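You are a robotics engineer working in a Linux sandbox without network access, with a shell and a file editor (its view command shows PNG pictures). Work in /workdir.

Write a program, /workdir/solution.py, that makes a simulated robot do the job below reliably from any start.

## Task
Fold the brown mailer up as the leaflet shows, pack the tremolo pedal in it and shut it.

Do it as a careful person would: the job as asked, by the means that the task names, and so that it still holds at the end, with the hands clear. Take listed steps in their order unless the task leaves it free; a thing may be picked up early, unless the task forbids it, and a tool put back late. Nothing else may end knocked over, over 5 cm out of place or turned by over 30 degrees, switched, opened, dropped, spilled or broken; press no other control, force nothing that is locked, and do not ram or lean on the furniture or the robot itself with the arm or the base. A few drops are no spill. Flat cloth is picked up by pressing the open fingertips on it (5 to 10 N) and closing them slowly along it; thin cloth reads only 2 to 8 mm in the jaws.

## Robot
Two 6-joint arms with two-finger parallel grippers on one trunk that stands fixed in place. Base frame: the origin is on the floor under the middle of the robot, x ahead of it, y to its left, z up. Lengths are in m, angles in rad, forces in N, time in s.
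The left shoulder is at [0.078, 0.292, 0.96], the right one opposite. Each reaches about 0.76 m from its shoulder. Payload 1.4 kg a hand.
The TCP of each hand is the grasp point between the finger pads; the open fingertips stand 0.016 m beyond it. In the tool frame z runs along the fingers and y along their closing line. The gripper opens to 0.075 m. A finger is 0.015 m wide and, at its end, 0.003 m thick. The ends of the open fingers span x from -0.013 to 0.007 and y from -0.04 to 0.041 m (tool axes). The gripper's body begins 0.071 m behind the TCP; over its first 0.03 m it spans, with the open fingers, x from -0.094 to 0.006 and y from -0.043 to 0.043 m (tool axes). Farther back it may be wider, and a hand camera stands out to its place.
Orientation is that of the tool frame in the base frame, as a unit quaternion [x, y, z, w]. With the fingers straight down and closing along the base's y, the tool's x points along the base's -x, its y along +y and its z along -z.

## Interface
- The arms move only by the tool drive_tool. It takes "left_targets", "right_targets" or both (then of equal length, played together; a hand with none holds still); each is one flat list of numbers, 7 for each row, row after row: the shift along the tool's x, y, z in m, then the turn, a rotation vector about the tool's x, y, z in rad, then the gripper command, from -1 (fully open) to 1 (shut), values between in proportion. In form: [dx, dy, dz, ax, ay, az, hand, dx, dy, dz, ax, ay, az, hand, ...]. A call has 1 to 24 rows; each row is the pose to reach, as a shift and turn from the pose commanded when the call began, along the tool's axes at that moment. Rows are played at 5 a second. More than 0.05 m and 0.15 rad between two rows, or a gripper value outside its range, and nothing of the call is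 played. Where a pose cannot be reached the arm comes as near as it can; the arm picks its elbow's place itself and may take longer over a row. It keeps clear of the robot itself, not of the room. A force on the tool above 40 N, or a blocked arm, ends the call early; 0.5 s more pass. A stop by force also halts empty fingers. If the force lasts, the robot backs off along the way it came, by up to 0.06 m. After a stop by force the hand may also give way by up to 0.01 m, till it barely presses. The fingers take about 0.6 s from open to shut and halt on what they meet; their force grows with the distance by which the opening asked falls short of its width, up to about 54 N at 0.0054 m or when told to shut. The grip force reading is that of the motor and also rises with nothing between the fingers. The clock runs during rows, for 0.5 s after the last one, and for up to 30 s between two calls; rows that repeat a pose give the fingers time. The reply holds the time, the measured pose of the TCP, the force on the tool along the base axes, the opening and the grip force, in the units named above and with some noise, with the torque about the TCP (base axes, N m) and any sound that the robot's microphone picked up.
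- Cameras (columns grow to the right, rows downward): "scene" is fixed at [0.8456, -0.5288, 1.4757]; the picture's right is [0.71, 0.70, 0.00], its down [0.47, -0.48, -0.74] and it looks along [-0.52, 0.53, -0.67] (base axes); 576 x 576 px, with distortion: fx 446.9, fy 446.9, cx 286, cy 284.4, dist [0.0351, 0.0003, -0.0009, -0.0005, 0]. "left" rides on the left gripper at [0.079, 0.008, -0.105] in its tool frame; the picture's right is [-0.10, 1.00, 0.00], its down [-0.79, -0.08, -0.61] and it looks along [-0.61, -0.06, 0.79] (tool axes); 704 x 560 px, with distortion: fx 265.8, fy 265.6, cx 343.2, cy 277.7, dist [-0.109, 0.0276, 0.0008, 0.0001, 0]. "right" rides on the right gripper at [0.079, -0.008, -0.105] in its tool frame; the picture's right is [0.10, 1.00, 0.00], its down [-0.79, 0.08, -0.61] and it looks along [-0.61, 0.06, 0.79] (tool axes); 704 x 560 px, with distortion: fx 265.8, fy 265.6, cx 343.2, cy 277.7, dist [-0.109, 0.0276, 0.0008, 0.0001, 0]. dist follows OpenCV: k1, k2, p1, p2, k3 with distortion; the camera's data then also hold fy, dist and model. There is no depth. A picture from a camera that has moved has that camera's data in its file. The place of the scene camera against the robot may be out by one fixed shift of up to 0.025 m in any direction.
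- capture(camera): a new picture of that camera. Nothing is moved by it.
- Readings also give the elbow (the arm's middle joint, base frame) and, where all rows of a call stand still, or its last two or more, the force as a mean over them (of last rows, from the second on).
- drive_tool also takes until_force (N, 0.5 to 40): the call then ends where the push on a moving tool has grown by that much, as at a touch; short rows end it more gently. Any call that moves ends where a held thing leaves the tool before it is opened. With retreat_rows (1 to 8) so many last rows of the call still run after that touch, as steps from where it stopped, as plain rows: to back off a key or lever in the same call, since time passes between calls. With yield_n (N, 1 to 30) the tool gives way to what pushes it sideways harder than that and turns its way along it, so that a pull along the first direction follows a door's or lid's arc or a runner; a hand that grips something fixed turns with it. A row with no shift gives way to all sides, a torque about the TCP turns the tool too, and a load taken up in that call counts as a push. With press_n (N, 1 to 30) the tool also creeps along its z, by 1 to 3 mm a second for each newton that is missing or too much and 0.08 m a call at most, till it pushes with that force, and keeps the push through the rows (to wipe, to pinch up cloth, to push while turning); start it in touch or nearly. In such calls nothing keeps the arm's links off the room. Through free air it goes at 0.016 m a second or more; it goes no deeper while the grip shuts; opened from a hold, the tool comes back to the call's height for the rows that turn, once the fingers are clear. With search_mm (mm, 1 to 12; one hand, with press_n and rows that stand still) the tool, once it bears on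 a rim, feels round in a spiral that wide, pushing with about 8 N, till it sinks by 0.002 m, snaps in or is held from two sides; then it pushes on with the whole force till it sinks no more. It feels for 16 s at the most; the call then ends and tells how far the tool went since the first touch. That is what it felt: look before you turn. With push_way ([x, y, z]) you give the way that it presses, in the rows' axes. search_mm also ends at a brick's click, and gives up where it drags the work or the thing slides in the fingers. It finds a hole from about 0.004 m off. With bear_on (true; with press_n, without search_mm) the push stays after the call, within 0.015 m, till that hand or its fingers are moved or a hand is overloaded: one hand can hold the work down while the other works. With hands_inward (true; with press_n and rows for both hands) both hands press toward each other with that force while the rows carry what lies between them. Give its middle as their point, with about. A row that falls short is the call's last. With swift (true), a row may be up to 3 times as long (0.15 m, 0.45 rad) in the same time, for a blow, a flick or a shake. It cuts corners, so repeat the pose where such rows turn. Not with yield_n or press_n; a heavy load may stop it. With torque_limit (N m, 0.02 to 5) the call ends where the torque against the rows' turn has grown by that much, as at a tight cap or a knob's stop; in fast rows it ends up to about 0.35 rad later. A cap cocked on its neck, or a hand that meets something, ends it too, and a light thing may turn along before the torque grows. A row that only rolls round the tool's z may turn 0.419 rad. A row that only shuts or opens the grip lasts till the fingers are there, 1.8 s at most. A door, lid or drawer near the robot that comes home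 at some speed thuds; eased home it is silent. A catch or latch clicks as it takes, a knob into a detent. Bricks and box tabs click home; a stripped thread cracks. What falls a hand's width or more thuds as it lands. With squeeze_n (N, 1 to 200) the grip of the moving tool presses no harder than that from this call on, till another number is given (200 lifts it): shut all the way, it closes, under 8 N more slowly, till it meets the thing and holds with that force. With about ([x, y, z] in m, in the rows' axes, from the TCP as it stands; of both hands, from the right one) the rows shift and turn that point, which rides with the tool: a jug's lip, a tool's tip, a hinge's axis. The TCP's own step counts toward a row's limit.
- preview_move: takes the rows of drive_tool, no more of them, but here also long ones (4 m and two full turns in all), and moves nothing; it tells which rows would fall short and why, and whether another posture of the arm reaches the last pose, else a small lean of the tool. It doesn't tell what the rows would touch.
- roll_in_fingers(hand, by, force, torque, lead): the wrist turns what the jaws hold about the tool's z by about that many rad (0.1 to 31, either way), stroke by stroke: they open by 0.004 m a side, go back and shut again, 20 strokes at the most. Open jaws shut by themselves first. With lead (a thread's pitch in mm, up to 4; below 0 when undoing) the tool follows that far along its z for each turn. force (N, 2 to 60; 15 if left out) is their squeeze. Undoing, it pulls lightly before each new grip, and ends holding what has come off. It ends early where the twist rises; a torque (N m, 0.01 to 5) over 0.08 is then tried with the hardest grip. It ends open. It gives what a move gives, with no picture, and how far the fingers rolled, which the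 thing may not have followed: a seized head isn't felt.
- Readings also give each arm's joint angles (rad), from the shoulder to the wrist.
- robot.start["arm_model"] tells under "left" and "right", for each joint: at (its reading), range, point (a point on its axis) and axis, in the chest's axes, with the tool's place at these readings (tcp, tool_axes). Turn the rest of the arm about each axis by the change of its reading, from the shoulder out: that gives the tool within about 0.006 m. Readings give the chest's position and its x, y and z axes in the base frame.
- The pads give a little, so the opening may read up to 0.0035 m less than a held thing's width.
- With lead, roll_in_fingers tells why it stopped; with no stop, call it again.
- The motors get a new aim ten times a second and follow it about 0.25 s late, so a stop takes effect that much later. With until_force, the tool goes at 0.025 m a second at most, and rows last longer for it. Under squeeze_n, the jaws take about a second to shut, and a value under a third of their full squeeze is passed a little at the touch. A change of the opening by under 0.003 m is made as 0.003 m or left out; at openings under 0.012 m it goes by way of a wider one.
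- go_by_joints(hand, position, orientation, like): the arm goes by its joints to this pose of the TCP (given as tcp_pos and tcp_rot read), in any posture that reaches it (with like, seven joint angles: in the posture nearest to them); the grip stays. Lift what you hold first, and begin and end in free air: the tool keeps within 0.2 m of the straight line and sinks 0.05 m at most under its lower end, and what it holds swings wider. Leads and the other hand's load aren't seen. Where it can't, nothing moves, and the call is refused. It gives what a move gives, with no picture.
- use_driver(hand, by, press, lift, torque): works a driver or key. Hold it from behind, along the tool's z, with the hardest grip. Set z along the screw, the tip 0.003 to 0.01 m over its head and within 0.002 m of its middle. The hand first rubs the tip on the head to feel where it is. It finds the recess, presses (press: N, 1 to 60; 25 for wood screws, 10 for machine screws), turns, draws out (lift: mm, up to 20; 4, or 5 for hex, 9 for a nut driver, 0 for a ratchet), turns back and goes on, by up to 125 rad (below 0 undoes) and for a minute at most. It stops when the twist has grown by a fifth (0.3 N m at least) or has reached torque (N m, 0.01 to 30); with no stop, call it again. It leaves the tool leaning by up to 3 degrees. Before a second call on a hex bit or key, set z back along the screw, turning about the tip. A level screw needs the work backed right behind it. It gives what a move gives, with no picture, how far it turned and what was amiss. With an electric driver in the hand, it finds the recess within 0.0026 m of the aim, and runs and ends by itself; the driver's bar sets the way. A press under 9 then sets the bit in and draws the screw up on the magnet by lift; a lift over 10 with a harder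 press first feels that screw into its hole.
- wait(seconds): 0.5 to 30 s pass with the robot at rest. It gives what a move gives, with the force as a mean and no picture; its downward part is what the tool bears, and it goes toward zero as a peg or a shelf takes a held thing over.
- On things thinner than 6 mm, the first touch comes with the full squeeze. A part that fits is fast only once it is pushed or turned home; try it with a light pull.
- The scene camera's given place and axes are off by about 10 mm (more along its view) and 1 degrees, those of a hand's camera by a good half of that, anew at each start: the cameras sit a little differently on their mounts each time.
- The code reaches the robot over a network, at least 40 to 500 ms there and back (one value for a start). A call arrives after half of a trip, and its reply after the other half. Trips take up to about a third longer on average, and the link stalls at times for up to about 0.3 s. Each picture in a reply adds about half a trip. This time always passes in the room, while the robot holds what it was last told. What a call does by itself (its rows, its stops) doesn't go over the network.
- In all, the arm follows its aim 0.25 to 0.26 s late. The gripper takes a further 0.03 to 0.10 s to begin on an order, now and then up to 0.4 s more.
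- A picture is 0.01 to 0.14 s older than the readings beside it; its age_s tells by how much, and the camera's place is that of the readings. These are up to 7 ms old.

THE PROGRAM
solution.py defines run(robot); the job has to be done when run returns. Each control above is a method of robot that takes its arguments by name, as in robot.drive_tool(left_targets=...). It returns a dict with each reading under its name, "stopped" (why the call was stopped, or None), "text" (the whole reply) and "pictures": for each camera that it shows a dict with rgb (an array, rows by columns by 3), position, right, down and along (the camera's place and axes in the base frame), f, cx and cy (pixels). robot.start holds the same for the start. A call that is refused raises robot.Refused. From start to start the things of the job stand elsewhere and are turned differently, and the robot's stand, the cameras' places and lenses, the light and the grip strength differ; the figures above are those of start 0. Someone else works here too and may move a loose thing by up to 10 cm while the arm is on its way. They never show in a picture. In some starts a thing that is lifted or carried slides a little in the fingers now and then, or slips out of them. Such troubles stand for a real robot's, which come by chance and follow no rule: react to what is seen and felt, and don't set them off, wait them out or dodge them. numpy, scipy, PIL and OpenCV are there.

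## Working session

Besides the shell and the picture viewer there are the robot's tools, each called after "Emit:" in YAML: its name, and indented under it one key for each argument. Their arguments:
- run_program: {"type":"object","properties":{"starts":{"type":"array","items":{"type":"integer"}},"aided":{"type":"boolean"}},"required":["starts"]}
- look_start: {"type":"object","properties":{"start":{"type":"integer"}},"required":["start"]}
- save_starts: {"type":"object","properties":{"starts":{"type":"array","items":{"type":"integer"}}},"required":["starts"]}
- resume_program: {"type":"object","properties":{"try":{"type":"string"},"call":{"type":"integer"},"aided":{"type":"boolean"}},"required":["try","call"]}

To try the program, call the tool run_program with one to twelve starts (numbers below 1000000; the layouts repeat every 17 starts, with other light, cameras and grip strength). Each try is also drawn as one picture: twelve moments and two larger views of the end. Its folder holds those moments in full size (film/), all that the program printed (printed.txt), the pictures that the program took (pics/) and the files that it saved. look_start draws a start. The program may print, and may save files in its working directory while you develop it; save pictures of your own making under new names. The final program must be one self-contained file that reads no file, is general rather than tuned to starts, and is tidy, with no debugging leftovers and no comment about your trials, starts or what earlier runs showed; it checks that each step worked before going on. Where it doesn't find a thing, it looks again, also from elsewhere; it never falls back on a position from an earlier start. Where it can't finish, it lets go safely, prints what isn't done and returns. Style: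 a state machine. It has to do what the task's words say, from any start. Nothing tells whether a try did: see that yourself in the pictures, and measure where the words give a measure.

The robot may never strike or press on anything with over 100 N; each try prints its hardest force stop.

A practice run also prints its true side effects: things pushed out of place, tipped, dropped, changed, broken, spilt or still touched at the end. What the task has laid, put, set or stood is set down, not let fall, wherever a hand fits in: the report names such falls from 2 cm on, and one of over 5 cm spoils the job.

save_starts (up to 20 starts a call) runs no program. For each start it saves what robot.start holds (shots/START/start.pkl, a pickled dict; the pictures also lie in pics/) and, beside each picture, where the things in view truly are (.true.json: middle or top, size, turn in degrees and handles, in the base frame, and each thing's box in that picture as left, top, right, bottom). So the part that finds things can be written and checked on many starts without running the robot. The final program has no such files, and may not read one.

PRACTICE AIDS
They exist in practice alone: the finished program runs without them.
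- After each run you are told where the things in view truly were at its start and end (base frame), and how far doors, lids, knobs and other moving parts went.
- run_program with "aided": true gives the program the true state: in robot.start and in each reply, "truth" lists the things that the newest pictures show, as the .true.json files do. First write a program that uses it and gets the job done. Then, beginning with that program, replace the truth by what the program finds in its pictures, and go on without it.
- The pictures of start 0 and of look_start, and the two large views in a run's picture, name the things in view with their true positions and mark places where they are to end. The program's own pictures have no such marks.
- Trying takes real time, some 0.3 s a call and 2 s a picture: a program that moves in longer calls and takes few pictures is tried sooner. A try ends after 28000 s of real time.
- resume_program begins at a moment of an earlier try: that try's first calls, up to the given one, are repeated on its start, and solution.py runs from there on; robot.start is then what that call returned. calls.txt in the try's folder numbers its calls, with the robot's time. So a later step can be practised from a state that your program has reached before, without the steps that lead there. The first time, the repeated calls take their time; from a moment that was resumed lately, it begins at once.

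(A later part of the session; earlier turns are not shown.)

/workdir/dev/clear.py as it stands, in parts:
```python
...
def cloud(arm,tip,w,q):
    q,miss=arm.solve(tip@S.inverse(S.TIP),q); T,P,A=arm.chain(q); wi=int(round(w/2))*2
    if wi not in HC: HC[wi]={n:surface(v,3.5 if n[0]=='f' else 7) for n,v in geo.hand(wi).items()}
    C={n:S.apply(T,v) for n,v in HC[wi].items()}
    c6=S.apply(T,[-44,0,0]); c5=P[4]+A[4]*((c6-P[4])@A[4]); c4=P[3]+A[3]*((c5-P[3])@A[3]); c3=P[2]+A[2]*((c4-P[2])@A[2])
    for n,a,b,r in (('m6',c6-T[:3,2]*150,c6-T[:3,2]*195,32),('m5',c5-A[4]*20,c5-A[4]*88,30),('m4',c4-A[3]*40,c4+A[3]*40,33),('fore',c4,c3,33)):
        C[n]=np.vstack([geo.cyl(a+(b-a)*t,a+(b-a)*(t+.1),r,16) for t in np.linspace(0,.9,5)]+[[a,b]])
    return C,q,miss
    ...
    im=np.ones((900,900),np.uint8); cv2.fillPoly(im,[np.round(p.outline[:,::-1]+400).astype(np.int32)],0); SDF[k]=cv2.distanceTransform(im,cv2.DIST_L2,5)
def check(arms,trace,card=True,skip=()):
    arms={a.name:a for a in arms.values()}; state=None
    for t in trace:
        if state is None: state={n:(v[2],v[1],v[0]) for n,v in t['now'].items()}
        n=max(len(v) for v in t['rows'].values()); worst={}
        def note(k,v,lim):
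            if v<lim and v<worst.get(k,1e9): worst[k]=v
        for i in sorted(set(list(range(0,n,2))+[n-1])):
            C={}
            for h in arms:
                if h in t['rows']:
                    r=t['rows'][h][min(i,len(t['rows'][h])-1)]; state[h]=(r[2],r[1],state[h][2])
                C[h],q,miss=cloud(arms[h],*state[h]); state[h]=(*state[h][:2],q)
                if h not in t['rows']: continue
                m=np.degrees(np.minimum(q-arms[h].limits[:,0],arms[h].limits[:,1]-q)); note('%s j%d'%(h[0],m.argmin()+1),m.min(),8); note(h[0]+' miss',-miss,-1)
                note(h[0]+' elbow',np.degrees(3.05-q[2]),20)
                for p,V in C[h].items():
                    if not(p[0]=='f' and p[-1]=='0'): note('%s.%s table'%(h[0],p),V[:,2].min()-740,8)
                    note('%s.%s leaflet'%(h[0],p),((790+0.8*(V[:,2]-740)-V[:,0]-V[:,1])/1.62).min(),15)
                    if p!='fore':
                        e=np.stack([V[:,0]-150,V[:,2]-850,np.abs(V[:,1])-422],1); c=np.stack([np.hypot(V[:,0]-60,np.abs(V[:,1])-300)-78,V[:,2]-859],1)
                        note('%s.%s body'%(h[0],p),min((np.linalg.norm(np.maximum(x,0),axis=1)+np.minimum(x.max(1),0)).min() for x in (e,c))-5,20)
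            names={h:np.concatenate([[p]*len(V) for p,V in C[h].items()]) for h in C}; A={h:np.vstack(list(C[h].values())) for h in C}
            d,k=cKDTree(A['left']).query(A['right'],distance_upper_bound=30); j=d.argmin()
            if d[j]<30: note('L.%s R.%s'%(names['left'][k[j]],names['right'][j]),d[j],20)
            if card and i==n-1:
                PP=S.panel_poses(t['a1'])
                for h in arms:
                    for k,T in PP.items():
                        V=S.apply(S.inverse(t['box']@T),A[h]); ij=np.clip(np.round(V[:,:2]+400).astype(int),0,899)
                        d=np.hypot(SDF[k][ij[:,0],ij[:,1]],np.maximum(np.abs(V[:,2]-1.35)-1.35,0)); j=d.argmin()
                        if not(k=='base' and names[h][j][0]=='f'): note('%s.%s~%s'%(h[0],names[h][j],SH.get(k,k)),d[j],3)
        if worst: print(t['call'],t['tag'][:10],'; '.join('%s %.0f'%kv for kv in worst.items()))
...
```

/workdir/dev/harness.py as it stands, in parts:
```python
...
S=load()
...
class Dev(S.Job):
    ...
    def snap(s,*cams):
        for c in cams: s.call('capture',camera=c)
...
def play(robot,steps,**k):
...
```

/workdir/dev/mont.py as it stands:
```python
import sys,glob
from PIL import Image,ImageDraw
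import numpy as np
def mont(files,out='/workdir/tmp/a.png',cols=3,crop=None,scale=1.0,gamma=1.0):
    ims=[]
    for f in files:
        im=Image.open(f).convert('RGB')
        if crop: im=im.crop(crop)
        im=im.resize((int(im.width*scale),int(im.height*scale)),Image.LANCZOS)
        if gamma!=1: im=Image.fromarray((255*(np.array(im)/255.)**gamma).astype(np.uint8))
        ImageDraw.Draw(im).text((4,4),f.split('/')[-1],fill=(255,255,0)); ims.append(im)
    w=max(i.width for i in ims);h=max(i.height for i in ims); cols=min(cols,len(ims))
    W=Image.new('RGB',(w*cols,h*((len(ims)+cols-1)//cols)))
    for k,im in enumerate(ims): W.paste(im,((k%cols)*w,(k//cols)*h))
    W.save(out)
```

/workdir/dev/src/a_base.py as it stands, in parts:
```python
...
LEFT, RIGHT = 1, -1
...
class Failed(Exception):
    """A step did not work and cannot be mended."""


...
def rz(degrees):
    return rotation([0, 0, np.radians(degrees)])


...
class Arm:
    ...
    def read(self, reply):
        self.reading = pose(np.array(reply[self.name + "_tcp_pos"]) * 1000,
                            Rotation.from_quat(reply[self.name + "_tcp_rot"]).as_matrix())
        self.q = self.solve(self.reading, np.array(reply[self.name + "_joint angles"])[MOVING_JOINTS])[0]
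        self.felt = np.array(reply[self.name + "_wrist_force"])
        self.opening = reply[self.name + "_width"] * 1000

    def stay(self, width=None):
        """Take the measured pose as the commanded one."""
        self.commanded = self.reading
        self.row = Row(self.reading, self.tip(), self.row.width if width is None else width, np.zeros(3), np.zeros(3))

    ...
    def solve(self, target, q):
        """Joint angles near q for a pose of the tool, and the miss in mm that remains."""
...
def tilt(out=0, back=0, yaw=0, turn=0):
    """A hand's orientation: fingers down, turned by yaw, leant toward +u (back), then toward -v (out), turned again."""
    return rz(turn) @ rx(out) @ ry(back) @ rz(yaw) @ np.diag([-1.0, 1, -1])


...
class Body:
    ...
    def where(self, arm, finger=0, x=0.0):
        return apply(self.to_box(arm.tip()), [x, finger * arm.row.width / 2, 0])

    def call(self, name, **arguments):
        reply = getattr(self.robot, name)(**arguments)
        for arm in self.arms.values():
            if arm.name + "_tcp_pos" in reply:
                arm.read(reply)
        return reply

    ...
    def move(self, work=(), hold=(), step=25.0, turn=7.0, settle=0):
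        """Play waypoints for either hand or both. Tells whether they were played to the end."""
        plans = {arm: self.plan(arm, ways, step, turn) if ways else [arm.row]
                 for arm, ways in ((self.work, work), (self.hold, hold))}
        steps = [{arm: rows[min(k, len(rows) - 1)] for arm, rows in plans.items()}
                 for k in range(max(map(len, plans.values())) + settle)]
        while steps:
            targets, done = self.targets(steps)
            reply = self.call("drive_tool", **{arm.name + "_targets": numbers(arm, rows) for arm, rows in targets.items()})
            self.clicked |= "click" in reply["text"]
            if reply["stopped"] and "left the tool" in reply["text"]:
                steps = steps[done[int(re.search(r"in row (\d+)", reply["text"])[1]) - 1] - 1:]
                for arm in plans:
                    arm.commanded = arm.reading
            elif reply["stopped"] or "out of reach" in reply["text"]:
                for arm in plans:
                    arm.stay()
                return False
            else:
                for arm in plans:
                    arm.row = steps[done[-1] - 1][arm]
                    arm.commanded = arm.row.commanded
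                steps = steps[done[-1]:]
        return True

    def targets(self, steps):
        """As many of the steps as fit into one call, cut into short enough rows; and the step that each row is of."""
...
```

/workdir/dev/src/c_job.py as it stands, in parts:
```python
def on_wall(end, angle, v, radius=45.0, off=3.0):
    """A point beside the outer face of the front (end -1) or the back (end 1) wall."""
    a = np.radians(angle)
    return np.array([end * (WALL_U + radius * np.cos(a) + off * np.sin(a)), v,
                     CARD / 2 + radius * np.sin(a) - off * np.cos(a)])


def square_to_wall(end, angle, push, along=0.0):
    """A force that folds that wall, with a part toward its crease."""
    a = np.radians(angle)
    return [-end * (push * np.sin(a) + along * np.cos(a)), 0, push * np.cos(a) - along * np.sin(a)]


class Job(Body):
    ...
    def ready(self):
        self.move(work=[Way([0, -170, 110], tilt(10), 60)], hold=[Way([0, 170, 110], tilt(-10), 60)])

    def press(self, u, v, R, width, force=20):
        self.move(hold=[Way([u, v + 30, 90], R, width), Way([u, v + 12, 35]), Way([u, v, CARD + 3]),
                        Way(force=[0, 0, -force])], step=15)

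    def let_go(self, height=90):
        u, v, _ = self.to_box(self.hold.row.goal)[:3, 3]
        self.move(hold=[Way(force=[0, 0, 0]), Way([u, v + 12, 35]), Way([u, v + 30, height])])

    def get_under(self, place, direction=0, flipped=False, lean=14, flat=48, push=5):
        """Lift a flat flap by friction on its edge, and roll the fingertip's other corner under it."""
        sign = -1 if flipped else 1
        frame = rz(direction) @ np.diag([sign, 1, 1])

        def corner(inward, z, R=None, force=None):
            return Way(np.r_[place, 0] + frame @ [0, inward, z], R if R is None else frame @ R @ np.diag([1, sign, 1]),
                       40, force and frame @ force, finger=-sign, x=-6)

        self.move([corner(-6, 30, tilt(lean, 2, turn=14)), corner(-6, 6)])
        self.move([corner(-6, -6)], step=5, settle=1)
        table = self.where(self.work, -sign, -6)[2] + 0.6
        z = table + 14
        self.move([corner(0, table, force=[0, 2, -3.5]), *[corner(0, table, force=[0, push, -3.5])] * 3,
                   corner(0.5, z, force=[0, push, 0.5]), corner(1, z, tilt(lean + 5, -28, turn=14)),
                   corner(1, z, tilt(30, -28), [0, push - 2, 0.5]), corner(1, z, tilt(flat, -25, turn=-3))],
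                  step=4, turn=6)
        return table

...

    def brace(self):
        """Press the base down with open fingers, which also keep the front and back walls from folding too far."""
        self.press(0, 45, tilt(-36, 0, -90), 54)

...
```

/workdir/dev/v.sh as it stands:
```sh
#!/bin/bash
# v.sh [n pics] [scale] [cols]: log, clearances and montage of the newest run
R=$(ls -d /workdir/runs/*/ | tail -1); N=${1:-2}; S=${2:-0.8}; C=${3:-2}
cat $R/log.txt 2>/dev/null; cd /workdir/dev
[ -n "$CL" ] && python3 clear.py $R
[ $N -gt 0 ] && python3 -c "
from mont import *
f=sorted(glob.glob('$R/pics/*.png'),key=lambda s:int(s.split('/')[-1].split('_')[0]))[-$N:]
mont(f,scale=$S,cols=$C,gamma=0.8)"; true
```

```bash
cd /workdir; python3 - <<'E'
p='dev/src/a_base.py'; s=open(p).read()
s=s.replace("""            elif reply["stopped"] or "out of reach" in reply["text"]:
                for arm in plans:
                    arm.stay()
                return False
""","""            elif reply["stopped"]:
                for arm in plans:
                    arm.stay()
                raise Hitch("a move was stopped: " + reply["stopped"])
""").replace("""                steps = steps[done[-1]:]
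        return True
""","""                steps = steps[done[-1]:]
                if "out of reach" in reply["text"]:
                    raise Hitch("a pose was out of reach")
""").replace(' Tells whether they were played to the end.','').replace('''    """A step did not work and cannot be mended."""
''','''    """The job cannot be finished."""


class Hitch(Exception):
    """A step did not work, and may be tried again."""
''')
open(p,'w').write(s)

p='dev/clear.py'; s=open(p).read()
s=s.replace("""            if card and i==n-1:""","""            K={h:cloud(arms[h],cmd[h]@S.TIP,state[h][1],state[h][2])[0] for h in arms if h in cmd}
            if len(K)==2:
                N={h:np.concatenate([[p]*len(V) for p,V in K[h].items()]) for h in K}; B={h:np.vstack(list(K[h].values())) for h in K}
                d,k=cKDTree(B['left']).query(B['right'],distance_upper_bound=30); j=d.argmin()
                if d[j]<30: note('cmd L.%s R.%s'%(N['left'][k[j]],N['right'][j]),d[j],15)
            for h in t['rows']:
                for p,V in K[h].items():
                    if p!='fore': note('cmd %s.%s body'%(h[0],p),bodydist(V),8)
                q,miss=arms[h].solve(cmd[h],state[h][2]); m=np.degrees(np.minimum(q-arms[h].limits[:,0],arms[h].limits[:,1]-q)); note('cmd %s j%d'%(h[0],m.argmin()+1),m.min(),4)
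            if card and i==n-1:""")
s=s.replace("state[h]=(r[2],r[1],state[h][2])\n","state[h]=(r[2],r[1],state[h][2]); cmd[h]=r[0]\n").replace("state=None\n","state=None; cmd={}\n")
s=s.replace("""                    if p!='fore':
                        e=np.stack([V[:,0]-150,V[:,2]-850,np.abs(V[:,1])-422],1); c=np.stack([np.hypot(V[:,0]-60,np.abs(V[:,1])-300)-78,V[:,2]-859],1)
                        note('%s.%s body'%(h[0],p),min((np.linalg.norm(np.maximum(x,0),axis=1)+np.minimum(x.max(1),0)).min() for x in (e,c))-5,20)
""","""                    if p!='fore': note('%s.%s body'%(h[0],p),bodydist(V),12)
""").replace("def check(","""def bodydist(V):
    e=np.stack([V[:,0]-150,V[:,2]-850,np.abs(V[:,1])-422],1); c=np.stack([np.hypot(V[:,0]-60,np.abs(V[:,1])-300)-78,V[:,2]-859],1)
    return min((np.linalg.norm(np.maximum(x,0),axis=1)+np.minimum(x.max(1),0)).min() for x in (e,c))-5
def check(""").replace("names['right'][j]),d[j],20)","names['right'][j]),d[j],12)").replace("/1.62).min(),15)","/1.62).min(),0)").replace("q[2]),20)","q[2]),12)")
open(p,'w').write(s)

p='dev/src/c_job.py'; s=open(p).read()
i=s.index("    def get_under("); k=s.index("    def brace(")
s=s[:i]+'''    def get_under(self, place, direction=0, flipped=False, lift=8, push=5.5):
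        """Lift a flat flap by friction on its edge, and roll the fingertip's other corner under it."""
        sign = -1 if flipped else 1
        frame = rz(direction) @ np.diag([sign, 1, 1])

        def corner(inward, z, R=None, force=None):
            return Way(np.r_[place, 0] + frame @ [0, inward, z], R if R is None else frame @ R @ np.diag([1, sign, 1]),
                       40, force and frame @ force, finger=-sign, x=-6)

        self.move([corner(-6, 30, tilt(8, 2, turn=8)), corner(-6, 6)])
        self.move([corner(-6, -6)], step=5, settle=1)
        table = self.where(self.work, -sign, -6)[2] + 0.6
        z = table + lift
        self.move([corner(0, table, force=[0, 2, -6]), *[corner(0, table, force=[0, push, -6])] * 2,
                   corner(0, table, force=[0, push, 0]), corner(0.5, z, force=[0, push, 1]),
                   corner(1, z, tilt(10, -26, turn=8)), corner(1, z, tilt(28, -26), [0, push - 1, 1]),
                   corner(1, z, tilt(48, -25, turn=-3), [0, push - 2, 1])], step=4, turn=6)
        return table

    def raise_back(self):
        self.side = LEFT
        self.press(85, 10, tilt(-52, 0, 0, 40), 0, 28)
        table = self.get_under([137.5, -116.6], -32)
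        self.move([Way([142, -104, table + 8], tilt(52, -25, turn=-20), force=[0, 1, 0], finger=-1)], step=8)
        self.let_go(40)
        self.press(-22, 60, tilt(-56, 0, 0, 40), 0, 25)

        def under(angle, push=2.5, R=None, width=None):
            return Way(on_wall(1, angle, -58, 88, 4), R, width, square_to_wall(1, angle, push), finger=-1)

        self.move([Way([135, -58, table + 6], tilt(56, -22), force=[0, 1.5, 1], finger=-1)], step=8)
        self.move([under(15), under(30), under(45), under(60), under(75), under(90), under(105), under(120), under(135)], step=10)
        self.call("wait", seconds=8)
        self.move([under(115, 1), under(95, 0), under(70, 0), Way([90, -160, 90], finger=-1), Way([0, -170, 110], tilt(10))])
        self.let_go()

    def raise_front(self):
        self.side = RIGHT
        self.ready()
        self.press(18, 50, tilt(-36, 0, -90), 30, 25)
        self.move([Way([-90, -150, 90], tilt(8, 0, 180, -65))])
        table = self.get_under([-93.5, -111], -59, True, lift=7)
        R = tilt(50, 20, 180, -62)
        self.move([Way([-89, -103, table + 4], R, force=[1, 2, 1], finger=1), Way([-94, -85, table + 4], force=[1, 3, 2], finger=1),
                   Way([-95, -60, table + 5], force=[2, 3, 3], finger=1)], step=5)

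        def under(angle, radius, along=0, R=None, width=None):
            return Way(on_wall(-1, angle, -58, radius, 2), R, width, square_to_wall(-1, angle, 4.5, along), finger=1)

        self.move([under(25, 49, 3), under(38, 48, 3), under(50, 46, 2), under(65, 45, 1), under(80, 45), under(100, 45), under(120, 45), under(135, 45)], step=6)
        self.call("wait", seconds=8)
        self.move([Way(on_wall(-1, angle, -58, 46, 4), force=[0, 0, 0], finger=1) for angle in (110, 90, 65)] + [Way([-80, -70, 100], finger=1)])
        self.let_go()

'''+s[k:]
s=s.replace("""        self.move(hold=[Way([u, v + 30, 90], R, width), Way([u, v + 12, 35]),""","""        self.move(hold=[Way([u, v + 30, min(90, self.where(self.hold)[2])], R, width), Way([u, v + 12, 35]),""")
open(p,'w').write(s)
E
cat > solution.py <<'E'
import sys; sys.path.insert(0,'/workdir/dev')
from harness import *
Way=S.Way; tilt=S.tilt; on_wall=S.on_wall
def fine(j): j.fine=1
def coarse(j): j.fine=0
def pic(j): j.snap('scene')
def pic2(j): j.snap('left','right')
def run(robot):
    play(robot,['ready',fine,'raise_back',pic,'raise_front',pic])
E
cd dev; python3 clear.py
```

```text
(no output)
```

Emit:
resume_program:
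  try: "035_start15"
  call: 2
  aided: true

```text
start 15: the program ran to its end; ended at 128 s after 71 calls; force stops 0; side effects: none; picture: runs/039_start15/film.png
truly, at the start (base frame, m): brown mailer middle [0.38, 0.055, 0.741], turned -80.0 degrees; tremolo pedal middle [0.605, -0.161, 0.756], turned 73.0 degrees; brown mailer inside top [0.384, 0.055, 0.743], turned -80.0 degrees; brown mailer left front ear middle [0.29, 0.141, 0.741], turned to -0.0 degrees (shut 90.0, open 0.0); brown mailer left outer wall middle [0.361, 0.166, 0.741], turned to -0.0 degrees (shut 90.0, open 0.0); brown mailer front wall middle [0.306, 0.042, 0.741], turned to 0.0 degrees (shut 90.0, open 0.0); brown mailer right front ear middle [0.324, -0.056, 0.741], turned to -0.0 degrees (shut 90.0, open 0.0); brown mailer left wall top middle [0.355, 0.198, 0.741], turned to -0.0 degrees (shut 90.0, open 0.0); brown mailer right inner wall middle [0.41, -0.119, 0.741], turned to -0.0 degrees (shut 90.0, open 0.0); brown mailer right wall top middle [0.404, -0.088, 0.741], turned to -0.0 degrees (shut 90.0, open 0.0); brown mailer right outer wall middle [0.399, -0.056, 0.741], turned to -0.0 degrees (shut 90.0, open 0.0); brown mailer left inner wall middle [0.35, 0.229, 0.741], turned to -0.0 degrees (shut 90.0, open 0.0); brown mailer left back ear middle [0.436, 0.166, 0.741], turned to 0.0 degrees (shut 90.0, open 0.0); brown mailer back wall middle [0.454, 0.068, 0.741], turned to -0.0 degrees (shut 90.0, open 0.0); brown mailer right back ear middle [0.469, -0.031, 0.741], turned to 0.0 degrees (shut 90.0, open 0.0); brown mailer left lid wing middle [0.511, 0.172, 0.741], turned to 0.0 degrees (shut 90.0, open 0.0)
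truly, at the end (base frame, m): brown mailer middle [0.392, 0.053, 0.742], turned -79.0 degrees; tremolo pedal middle [0.605, -0.161, 0.756], turned 73.0 degrees; brown mailer inside top [0.395, 0.054, 0.743], turned -79.0 degrees; brown mailer left front ear middle [0.315, 0.14, 0.766], turned to -1.2 degrees (shut 90.0, open 0.0); brown mailer left outer wall middle [0.37, 0.164, 0.742], turned to 0.4 degrees (shut 90.0, open 0.0); brown mailer right front ear middle [0.353, -0.056, 0.767], turned to 1.6 degrees (shut 90.0, open 0.0); brown mailer left wall top middle [0.364, 0.195, 0.742], turned to -0.0 degrees (shut 90.0, open 0.0); brown mailer left back ear middle [0.445, 0.165, 0.742], turned to 0.8 degrees (shut 90.0, open 0.0); brown mailer front wall middle [0.334, 0.042, 0.767], turned to 64.0 degrees (shut 90.0, open 0.0); brown mailer left inner wall middle [0.358, 0.226, 0.742], turned to -0.0 degrees (shut 90.0, open 0.0); brown mailer back wall middle [0.466, 0.068, 0.741], turned to 0.1 degrees (shut 90.0, open 0.0); brown mailer right outer wall middle [0.413, -0.057, 0.742], turned to 0.8 degrees (shut 90.0, open 0.0); brown mailer right wall top middle [0.419, -0.089, 0.742], turned to 0.0 degrees (shut 90.0, open 0.0); brown mailer left lid wing middle [0.52, 0.173, 0.742], turned to 0.7 degrees (shut 90.0, open 0.0); brown mailer right inner wall middle [0.425, -0.12, 0.743], turned to 0.1 degrees (shut 90.0, open 0.0); brown mailer lid middle [0.538, 0.081, 0.742], turned to 0.1 degrees (shut 90.0, open 0.0)
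truly, parts that move: brown mailer left front ear turns from 90 (shut) to 0 (open) degrees: -0 at the start, -3.9 to -0 on the way, -1.2 at the end; brown mailer left outer wall turns from 90 (shut) to 0 (open) degrees: -0 at the start, -0 to 1 on the way, 0.4 at the end; brown mailer front wall turns from 90 (shut) to 0 (open) degrees: 0 at the start, 0 to 109.9 on the way, 64 at the end; brown mailer right front ear turns from 90 (shut) to 0 (open) degrees: -0 at the start, -0 to 13.2 on the way, 1.6 at the end; brown mailer left wall top turns from 90 (shut) to 0 (open) degrees: -0 at the start, -0 to -0 on the way, -0 at the end; brown mailer right inner wall turns from 90 (shut) to 0 (open) degrees: -0 at the start, -0 to 0.1 on the way, 0.1 at the end; brown mailer right wall top turns from 90 (shut) to 0 (open) degrees: -0 at the start, -0 to 0.2 on the way, 0 at the end; brown mailer right outer wall turns from 90 (shut) to 0 (open) degrees: -0 at the start, -0 to 0.9 on the way, 0.8 at the end
```

```bash
cd /workdir; CL=1 dev/v.sh 2 0.9
```

```text
3 ready: R[-1,-170,111] F[-1,-1,0] w60 L[-1,171,109] F[1,0,0] w59 
== ready call 4 t=6 
6 press: R[75,17,-12] F[2,0,24] w0 
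7 get_under: L[136,-122,30] F[-2,0,1] w40 
8 get_under: L[136,-121,7] F[-1,-1,1] w40 
9 get_under: L[135,-121,-2] F[-1,-2,7] w40 
10 get_under: L[135,-120,-2] F[-2,-3,7] w41 
11 get_under: L[139,-116,-1] F[-1,-4,5] w41 
12 get_under: L[139,-116,-1] F[-1,-4,5] w41 
13 get_under: L[139,-116,1] F[-5,-5,-1] w41 lw2
14 get_under: L[139,-115,6] F[-3,-5,-1] w41 lw7
15 get_under: L[140,-114,8] F[-1,-4,0] w41 lw9
16 get_under: L[140,-115,8] F[-1,-3,-2] w41 
17 get_under: L[140,-115,9] F[-2,-3,0] w41 lw11
18 raise_back: L[140,-105,4] F[-2,-3,2] w40 lw14
19 let_go: R[87,41,40] F[1,-1,-2] w0 box[5,-3,-3,0,1] rbe1 lw1
20 press: R[-30,66,-6] F[-3,4,24] w0 box[5,-3,-3,0,0] rfe1
21 raise_back: L[137,-54,12] F[-1,0,1] w40 box[5,-3,-3,0,0] 
22 raise_back: L[134,-55,25] F[0,0,-2] w40 box[5,-3,-3,0,0] 
23 raise_back: L[124,-55,46] F[1,1,-1] w40 box[5,-3,-3,0,0] 
24 raise_back: L[108,-54,62] F[1,0,0] w40 box[5,-3,-3,0,0] 
25 raise_back: L[89,-55,75] F[0,1,0] w40 box[5,-3,-3,0,0] 
26 raise_back: L[64,-56,84] F[1,-1,0] w40 box[5,-3,-3,0,0] 
27 raise_back: L[39,-57,86] F[1,0,-1] w40 box[5,-3,-3,0,0] 
28 raise_back: L[17,-57,84] F[0,1,-2] w40 box[5,-3,-3,0,0] 
29 raise_back: L[-4,-60,73] F[1,1,0] w40 box[5,-3,-3,0,0] 
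30 raise_back: L[-21,-59,61] F[0,0,1] w40 box[5,-3,-3,0,0] 
32 raise_back: L[9,-58,79] F[1,2,-1] w40 box[5,-2,-3,0,0] 
33 raise_back: L[43,-57,89] F[-1,0,1] w40 box[5,-2,-3,0,0] 
34 raise_back: L[82,-57,83] F[-1,0,1] w40 box[5,-2,-3,0,0] 
35 raise_back: L[90,-158,89] F[1,0,-1] w40 box[5,-2,-3,0,0] 
36 raise_back: L[0,-169,111] F[0,-1,-1] w40 box[5,-2,-3,0,0] 
37 let_go: R[-21,91,90] F[0,0,-2] w0 box[5,-2,-3,0,1] 
== raise_back call 38 t=70 
40 ready: R[0,-170,112] F[-2,-1,1] w60 L[0,169,111] F[-1,0,0] w60 box[5,-2,-3,0,1] 
42 press: L[11,56,1] F[0,2,25] w29 box[5,-2,-3,0,0] 
43 raise_fron: R[-91,-151,89] F[0,0,1] w60 box[5,-2,-3,0,0] 
44 get_under: R[-100,-115,31] F[-1,0,0] w40 box[5,-2,-3,0,0] 
45 get_under: R[-98,-115,8] F[0,-1,1] w40 box[5,-2,-3,0,0] 
46 get_under: R[-98,-115,-2] F[-3,0,9] w40 box[5,-2,-3,0,0] 
47 get_under: R[-97,-113,-1] F[-1,-1,6] w40 box[5,-2,-3,0,0] 
48 get_under: R[-91,-108,-1] F[-5,-4,3] w40 box[5,-2,-3,0,0] 
49 get_under: R[-91,-108,-1] F[-5,-4,3] w40 box[5,-2,-3,0,0] 
50 get_under: R[-90,-108,0] F[-3,-2,1] w40 box[5,-2,-3,0,0] 
51 get_under: R[-89,-108,6] F[-5,-2,-2] w40 box[5,-2,-3,0,0] F2 rfe9
52 get_under: R[-88,-108,7] F[-4,-2,0] w40 box[6,-2,-3,0,0] F4 rfe12
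53 get_under: R[-89,-108,8] F[-1,0,-1] w40 box[6,-2,-3,0,0] 
54 get_under: R[-88,-109,9] F[-2,-1,0] w40 box[6,-2,-3,0,0] rfe13
55 raise_fron: R[-89,-103,3] F[0,-1,-1] w40 box[6,-2,-3,0,0] rfe11
56 raise_fron: R[-93,-84,3] F[-1,-3,0] w40 box[6,-2,-3,0,0] F7 rfe13
57 raise_fron: R[-95,-62,3] F[-4,-4,-4] w40 box[6,-2,-3,0,0] F12 rfe2
58 raise_fron: R[-85,-62,23] F[-1,-1,-6] w40 box[6,-2,-3,0,1] F32
59 raise_fron: R[-80,-63,31] F[-3,0,-5] w40 box[6,-2,-2,1,1] lo1 F41
60 raise_fron: R[-75,-64,33] F[-4,-1,-3] w40 box[6,-2,-2,0,0] F48
61 raise_fron: R[-69,-63,36] F[-3,0,-4] w40 box[7,-3,-2,0,1] F54
62 raise_fron: R[-58,-63,40] F[-5,-1,-3] w40 box[7,-3,-2,0,0] F68
63 raise_fron: R[-40,-64,42] F[-5,-1,0] w40 box[8,-3,-1,0,0] F94
64 raise_fron: R[-31,-58,36] F[-5,0,2] w40 box[8,-3,-1,0,0] lfe-4 F108
65 raise_fron: R[-30,-59,24] F[-8,1,2] w40 box[10,-4,0,0,0] F110
67 raise_fron: R[-43,-58,38] F[1,1,-1] w40 box[10,-4,1,0,0] lfe-1 F82
68 raise_fron: R[-53,-59,44] F[0,1,0] w40 box[10,-4,1,0,0] F72
69 raise_fron: R[-68,-58,42] F[1,0,0] w40 box[10,-4,1,0,0] F64
70 raise_fron: R[-79,-69,99] F[0,1,0] w40 box[10,-4,1,0,0] 
71 let_go: L[19,81,88] F[0,0,-1] w29 box[11,-4,1,0,1] 
== raise_front call 72 t=128 F64
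6 press r.f-10~B 1
7 get_under r.f-10~B 1
8 get_under r.f-10~B 1
9 get_under l.f-10~lw 0; r.f-10~B 1
10 get_under l.f10~lw 0; r.f-10~B 1
11 get_under l.f10~lw 0; r.f-10~B 1
12 get_under l.f10~lw 0; r.f-10~B 1
13 get_under l.f10~lw 0; r.f-10~B 1
14 get_under l.f10~lw 0; r.f-10~B 1
15 get_under l.f10~lw 0; r.f-10~B 1
16 get_under l.f10~lw 0; r.f-10~B 1
17 get_under l.f10~lw 0; r.f-10~B 1
18 raise_back l.f10~lw 0; r.f-10~B 1
19 let_go l.f10~lw 2
20 press l.f10~lw 2
21 raise_back l.f10~L 0; l.f10~lw 1
46 get_under r.f-10~rfe 0
47 get_under r.f-10~rfe 1; r.f-10~ro 3
48 get_under r.f-10~rfe 1; r.f-10~ro 3
49 get_under r.f-10~rfe 1; r.f-10~ro 3
50 get_under r.f-10~rfe 1; r.f-10~ro 3
51 get_under r.f10~rfe 1
52 get_under r.f-10~rfe 0
55 raise_fron r.f10~rfe 0
56 raise_fron r.f10~rfe 1
57 raise_fron r.f10~F 0; r.f10~rfe 0
58 raise_fron r.f10~F 1
59 raise_fron r.f10~F 1
60 raise_fron r.f10~F 0
61 raise_fron r.f10~F 0; r.f10~rfe 2
62 raise_fron r.f10~F 0; r.f10~rfe 1
63 raise_fron r.f10~F 0
64 raise_fron l.f-11~lfe 2; r.f10~F 0
65 raise_fron l.f-11~F 1; l.f-11~lfe 0; r.f10~F 0
67 raise_fron r.f10~F 0
68 raise_fron r.f10~F 0
```

```bash
cd /workdir; python3 - <<'E'
p='dev/src/c_job.py'; s=open(p).read()
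i=s.index("    def raise_back("); k=s.index("    def raise_front(")
s=s[:i]+'''    def lift_wing(self):
        self.side = LEFT
        self.press(85, 10, tilt(-52, 0, 0, 40), 0, 28)
        table = self.get_under([137.5, -116.6], -32)

        def under(angle, force):
            a = np.radians(angle)
            return Way([142, -WING_V - 30 * np.cos(a), 2 + 30 * np.sin(a)], force=force, finger=-1)

        self.move([Way([141, -104, table + 8], tilt(52, -22, turn=-15), force=[0, 2, 0], finger=-1),
                   under(35, [0, 2, 2]), under(58, [0, 2, 1]), Way(), Way(), under(25, [0, 0, 0]),
                   Way([138, -135, 14], finger=-1)], step=6)
        self.let_go(40)

    def raise_back(self):
        self.side = LEFT
        self.press(-22, 60, tilt(-56, 0, 0, 40), 0, 25)

        def under(angle, push=2.8, R=None, width=None):
            return Way(on_wall(1, angle, -58, 88, 4), R, width, square_to_wall(1, angle, push), finger=-1)

        self.move([Way([140, -135, 5], tilt(56, -22), 30, finger=-1), Way([140, -100, 5], finger=-1), Way([138, -80, 6], force=[0, 2, 1.5], finger=-1),
                   Way([135, -58, 7], force=[0, 2, 2], finger=-1)], step=8)
        self.move([under(15), under(30), under(45), under(60), under(75), under(90), under(105), under(120), under(135)], step=10)
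        self.call("wait", seconds=8)
        self.move([under(115, 1), under(95, 0), under(70, 0), Way([90, -160, 90], finger=-1), Way([0, -170, 110], tilt(10))])
        self.let_go()

'''+s[k:]
s=s.replace("self.press(18, 50, tilt(-36, 0, -90), 30, 25)","self.press(22, 52, tilt(-24, 0, -90), 0, 25)")
s=s.replace("under(80, 45), under(100, 45), under(120, 45), under(135, 45)]","under(80, 45), under(100, 45), under(120, 45), under(138, 45)]")
open(p,'w').write(s)
E
sed -i "s/\['ready',fine,'raise_back'/['lift_wing','locate',fine,'raise_back'/; s/pic,'raise_front'/pic,'locate','raise_front'/" solution.py
cd dev; python3 clear.py
```

```text
11 raise_back l.f11 leaflet -17; l.plate leaflet -23
12 raise_back l.f11 leaflet -14; l.plate leaflet -20
13 raise_back l.plate leaflet -2
```

Emit:
resume_program:
  try: "035_start15"
  call: 2
  aided: true

```text
start 15: the program crashed; ended at 114 s after 58 calls; force stops 1, the hardest at 40 N; side effects: pedal box is still touched; picture: runs/040_start15/film.png
truly, at the start (base frame, m): brown mailer middle [0.38, 0.055, 0.741], turned -80.0 degrees; tremolo pedal middle [0.605, -0.161, 0.756], turned 73.0 degrees; brown mailer inside top [0.384, 0.055, 0.743], turned -80.0 degrees; brown mailer left front ear middle [0.29, 0.141, 0.741], turned to -0.0 degrees (shut 90.0, open 0.0); brown mailer left outer wall middle [0.361, 0.166, 0.741], turned to -0.0 degrees (shut 90.0, open 0.0); brown mailer front wall middle [0.306, 0.042, 0.741], turned to 0.0 degrees (shut 90.0, open 0.0); brown mailer right front ear middle [0.324, -0.056, 0.741], turned to -0.0 degrees (shut 90.0, open 0.0); brown mailer left wall top middle [0.355, 0.198, 0.741], turned to -0.0 degrees (shut 90.0, open 0.0); brown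 mailer right inner wall middle [0.41, -0.119, 0.741], turned to -0.0 degrees (shut 90.0, open 0.0); brown mailer right wall top middle [0.404, -0.088, 0.741], turned to -0.0 degrees (shut 90.0, open 0.0); brown mailer right outer wall middle [0.399, -0.056, 0.741], turned to -0.0 degrees (shut 90.0, open 0.0); brown mailer left inner wall middle [0.35, 0.229, 0.741], turned to -0.0 degrees (shut 90.0, open 0.0); brown mailer left back ear middle [0.436, 0.166, 0.741], turned to 0.0 degrees (shut 90.0, open 0.0); brown mailer back wall middle [0.454, 0.068, 0.741], turned to -0.0 degrees (shut 90.0, open 0.0); brown mailer right back ear middle [0.469, -0.031, 0.741], turned to 0.0 degrees (shut 90.0, open 0.0); brown mailer left lid wing middle [0.511, 0.172, 0.741], turned to 0.0 degrees (shut 90.0, open 0.0)
truly, at the end (base frame, m): brown mailer middle [0.375, 0.016, 0.742], turned -66.0 degrees; tremolo pedal middle [0.605, -0.161, 0.756], turned 73.0 degrees; brown mailer inside top [0.379, 0.018, 0.743], turned -66.0 degrees; brown mailer left back ear middle [0.387, 0.131, 0.767], turned to 0.1 degrees (shut 90.0, open 0.0); brown mailer right front ear middle [0.349, -0.105, 0.742], turned to -0.0 degrees (shut 90.0, open 0.0); brown mailer left outer wall middle [0.33, 0.119, 0.742], turned to 0.5 degrees (shut 90.0, open 0.0); brown mailer back wall middle [0.428, 0.04, 0.768], turned to 67.1 degrees (shut 90.0, open 0.0); brown mailer front wall middle [0.307, -0.014, 0.742], turned to -0.0 degrees (shut 90.0, open 0.0); brown mailer left wall top middle [0.316, 0.148, 0.742], turned to 0.5 degrees (shut 90.0, open 0.0); brown mailer left lid wing middle [0.435, 0.143, 0.821], turned to 24.2 degrees (shut 90.0, open 0.0); brown mailer lid middle [0.476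, 0.061, 0.813], turned to -42.8 degrees (shut 90.0, open 0.0); brown mailer left inner wall middle [0.304, 0.177, 0.743], turned to 0.7 degrees (shut 90.0, open 0.0); brown mailer left front ear middle [0.267, 0.077, 0.742], turned to 0.3 degrees (shut 90.0, open 0.0); brown mailer right outer wall middle [0.421, -0.087, 0.742], turned to 0.4 degrees (shut 90.0, open 0.0); brown mailer right wall top middle [0.434, -0.116, 0.742], turned to 0.7 degrees (shut 90.0, open 0.0); brown mailer right inner wall middle [0.447, -0.145, 0.743], turned to 0.6 degrees (shut 90.0, open 0.0)
truly, parts that move: brown mailer left front ear turns from 90 (shut) to 0 (open) degrees: -0 at the start, -0 to 0.3 on the way, 0.3 at the end; brown mailer left outer wall turns from 90 (shut) to 0 (open) degrees: -0 at the start, -0.1 to 0.7 on the way, 0.5 at the end; brown mailer front wall turns from 90 (shut) to 0 (open) degrees: 0 at the start, 0 to 1.2 on the way, -0 at the end; brown mailer right front ear turns from 90 (shut) to 0 (open) degrees: -0 at the start, -0.1 to 7.6 on the way, -0 at the end; brown mailer left wall top turns from 90 (shut) to 0 (open) degrees: -0 at the start, -0 to 0.5 on the way, 0.5 at the end; brown mailer right inner wall turns from 90 (shut) to 0 (open) degrees: -0 at the start, -0 to 0.6 on the way, 0.6 at the end; brown mailer right wall top turns from 90 (shut) to 0 (open) degrees: -0 at the start, -0 to 1.2 on the way, 0.7 at the end; brown mailer right outer wall turns from 90 (shut) to 0 (open) degrees: -0 at the start, -0 to 8.1 on the way, 0.4 at the end
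Traceback (most recent call last):
  File "solution.py", line 9, in run
    play(robot,['lift_wing','locate',fine,'raise_back',pic,'locate','raise_front',pic])
    ~~~~^^^^^^^^^^^^^^^^^^^^^^^^^^^^^^^^^^^^^^^^^^^^^^^^^^^^^^^^^^^^^^^^^^^^^^^^^^^^^^^
  File "/workdir/dev/harness.py", line 90, in play
    getattr(j,name)(*args); j.checkpoint(name+str([a for a in args if np.isscalar(a)] or ''))
    ~~~~~~~~~~~~~~~^^^^^^^
  File "/workdir/tmp/sol_all.py", line 457, in raise_front
    self.move([under(25, 49, 3), under(38, 48, 3), under(50, 46, 2), under(65, 45, 1), under(80, 45), under(100, 45), under(120, 45), under(138, 45)], step=6)
    ~~~~~~~~~^^^^^^^^^^^^^^^^^^^^^^^^^^^^^^^^^^^^^^^^^^^^^^^^^^^^^^^^^^^^^^^^^^^^^^^^^^^^^^^^^^^^^^^^^^^^^^^^^^^^^^^^^^^^^^^^^^^^^^^^^^^^^^^^^^^^^^^^^^^^^^^^^
  File "/workdir/dev/harness.py", line 37, in move
    for w in work: ok=s.move1([w],**k)
                      ~~~~~~~^^^^^^^^^
  File "/workdir/dev/harness.py", line 41, in move1
    s.last={}; a0=dict(s.tang); ok=super().move(work,hold,**k)
                                   ~~~~~~~~~~~~^^^^^^^^^^^^^^^
  File "/workdir/tmp/sol_all.py", line 333, in move
    raise Hitch("a move was stopped: " + reply["stopped"])
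sol.Hitch: a move was stopped: stopped in row 3 (right hand): the force on the tool passed its limit at 40 N (the readings are from after the stop); the commanded pose is now the measured one
```

```bash
cd /workdir; dev/v.sh 2 0.9 | grep -v get_under
```

```text
4 press: R[76,17,-11] F[3,0,22] w0 
8 lift_wing: L[139,-133,14] F[0,0,-1] w40 lw25
9 let_go: R[86,40,40] F[-1,0,-1] w0 
== lift_wing call 10 t=29 lw25
== locate call 11 t=30 lw25
12 press: R[-29,67,-6] F[0,0,22] w0 
13 raise_back: L[141,-134,6] F[-2,0,1] w30 
14 raise_back: L[139,-100,6] F[0,-1,1] w30 
15 raise_back: L[138,-78,9] F[0,-2,-1] w31 B3 lw34
16 raise_back: L[139,-59,9] F[1,-3,-1] w31 box[5,-3,-3,0,1] B8
17 raise_back: L[137,-59,20] F[2,-1,-5] w31 box[5,-3,-3,1,2] ro1 B14 lw35 L2
18 raise_back: L[128,-59,40] F[3,-1,-4] w31 box[5,-3,-3,2,4] rfe2 ro3 B28 lw37
19 raise_back: L[115,-62,57] F[3,-2,1] w30 box[2,-1,-1,4,6] F1 rfe4 ro4 B40 lw36 L-1
20 raise_back: L[101,-64,72] F[5,-3,-3] w31 box[-2,0,2,7,11] rfe7 ro7 B47 lw32 L-6
21 raise_back: L[86,-66,81] F[6,-6,-2] w31 box[-6,2,4,8,13] rfe8 B56 rbe-2 L-12
22 raise_back: L[69,-68,86] F[7,-7,0] w31 box[-10,4,6,8,13] B67 rbe-5 lw31 L-20
23 raise_back: L[46,-68,84] F[6,-9,0] w31 box[-10,4,6,6,9] rfe6 ro6 B91 rbe-8 lw32 L-43
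24 raise_back: L[22,-69,73] F[6,-7,1] w31 box[-11,4,6,4,6] rfe4 ro4 B114 rbe-5 lw34 L-66
25 raise_back: L[5,-69,60] F[6,-6,1] w31 box[-12,4,7,2,4] rfe2 ro3 B130 rbe-4 L-82
27 raise_back: L[19,-71,70] F[2,-6,-2] w31 box[-14,3,8,3,5] B112 rbe-2 L-66
28 raise_back: L[45,-71,75] F[0,-4,-4] w31 box[-12,3,8,4,6] rt1 B91 rbe-1 L-48
29 raise_back: L[80,-64,73] F[-2,-4,-2] w30 box[-10,3,7,3,5] B78 rbe0 lw33 L-41
   !! stopped in row 3 (left hand): the held thing left the tool; the commanded pose is now the measured one
31 raise_back: L[91,-159,89] F[-1,0,0] w30 box[-12,3,7,0,0] rfe1 ro1 B72 lw25
32 raise_back: L[-1,-170,112] F[-1,-1,-1] w30 box[-12,3,7,0,0] 
33 let_go: R[-24,92,81] F[0,-1,-1] w0 box[-6,-26,5,1,77] B71
== raise_back call 34 t=74 B71 lw25 L-40
== locate call 36 t=75 B71 lw25 L-40
37 ready: R[-2,-172,106] F[-2,0,0] w60 L[-2,170,110] F[1,-1,0] w60 box[5,-9,10,37,29] 
39 press: L[17,60,1] F[-1,1,25] w0 box[-6,-11,10,0,1] B67 L-43
40 raise_fron: R[-93,-151,86] F[2,0,0] w60 box[-6,-11,10,0,1] 
52 raise_fron: R[-97,-114,-10] F[-6,-8,7] w41 box[-6,-11,10,0,1] 
53 raise_fron: R[-101,-106,-13] F[-8,-13,10] w41 box[-6,-11,10,0,1] 
54 raise_fron: R[-105,-96,-19] F[-15,-18,17] w41 box[-6,-11,10,0,1] 
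55 raise_fron: R[-106,-92,-9] F[-6,-9,-6] w41 box[-6,-11,10,0,1] 
56 raise_fron: R[-107,-91,-4] F[-8,-7,-6] w41 box[-6,-11,10,0,1] 
57 raise_fron: R[-106,-91,-2] F[-11,-7,-4] w41 box[-6,-11,10,0,1] 
58 raise_fron: R[-106,-90,-2] F[-10,-6,-10] w42 box[-6,-11,10,0,1] 
59 raise_fron: R[-104,-92,-2] F[-21,-11,9] w42 box[-6,-11,10,0,1] 
   !! stopped in row 3 (right hand): the force on the tool passed its limit at 40 N (the readings are from after the stop); the commanded pose is now the measured one
```

```bash
cd /workdir; ls; ls dev dev/src; wc -l dev/src/*.py dev/*.py; cat solution.py; ls runs | tail -5
```

```text
dev
pics
runs
shots
solution.py
start0
tmp
dev:
__pycache__
body.py
body2.py
clear.py
exp.py
fing.py
fit0.py
fit1.py
fit2.py
geo.py
harness.py
lib0.py
model.py
mont.py
src
top.py
util.py
v.sh

dev/src:
a_base.py
c_job.py
  365 dev/src/a_base.py
  138 dev/src/c_job.py
   18 dev/body.py
   15 dev/body2.py
   92 dev/clear.py
   85 dev/exp.py
   26 dev/fing.py
   50 dev/fit0.py
   44 dev/fit1.py
   37 dev/fit2.py
   36 dev/geo.py
   92 dev/harness.py
   70 dev/lib0.py
   11 dev/model.py
   15 dev/mont.py
   15 dev/top.py
   31 dev/util.py
 1140 total
import sys; sys.path.insert(0,'/workdir/dev')
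from harness import *
Way=S.Way; tilt=S.tilt; on_wall=S.on_wall
def fine(j): j.fine=1
def coarse(j): j.fine=0
def pic(j): j.snap('scene')
def pic2(j): j.snap('left','right')
def run(robot):
    play(robot,['lift_wing','locate',fine,'raise_back',pic,'locate','raise_front',pic])
036_start15
037_start15
038_start15
039_start15
040_start15
```

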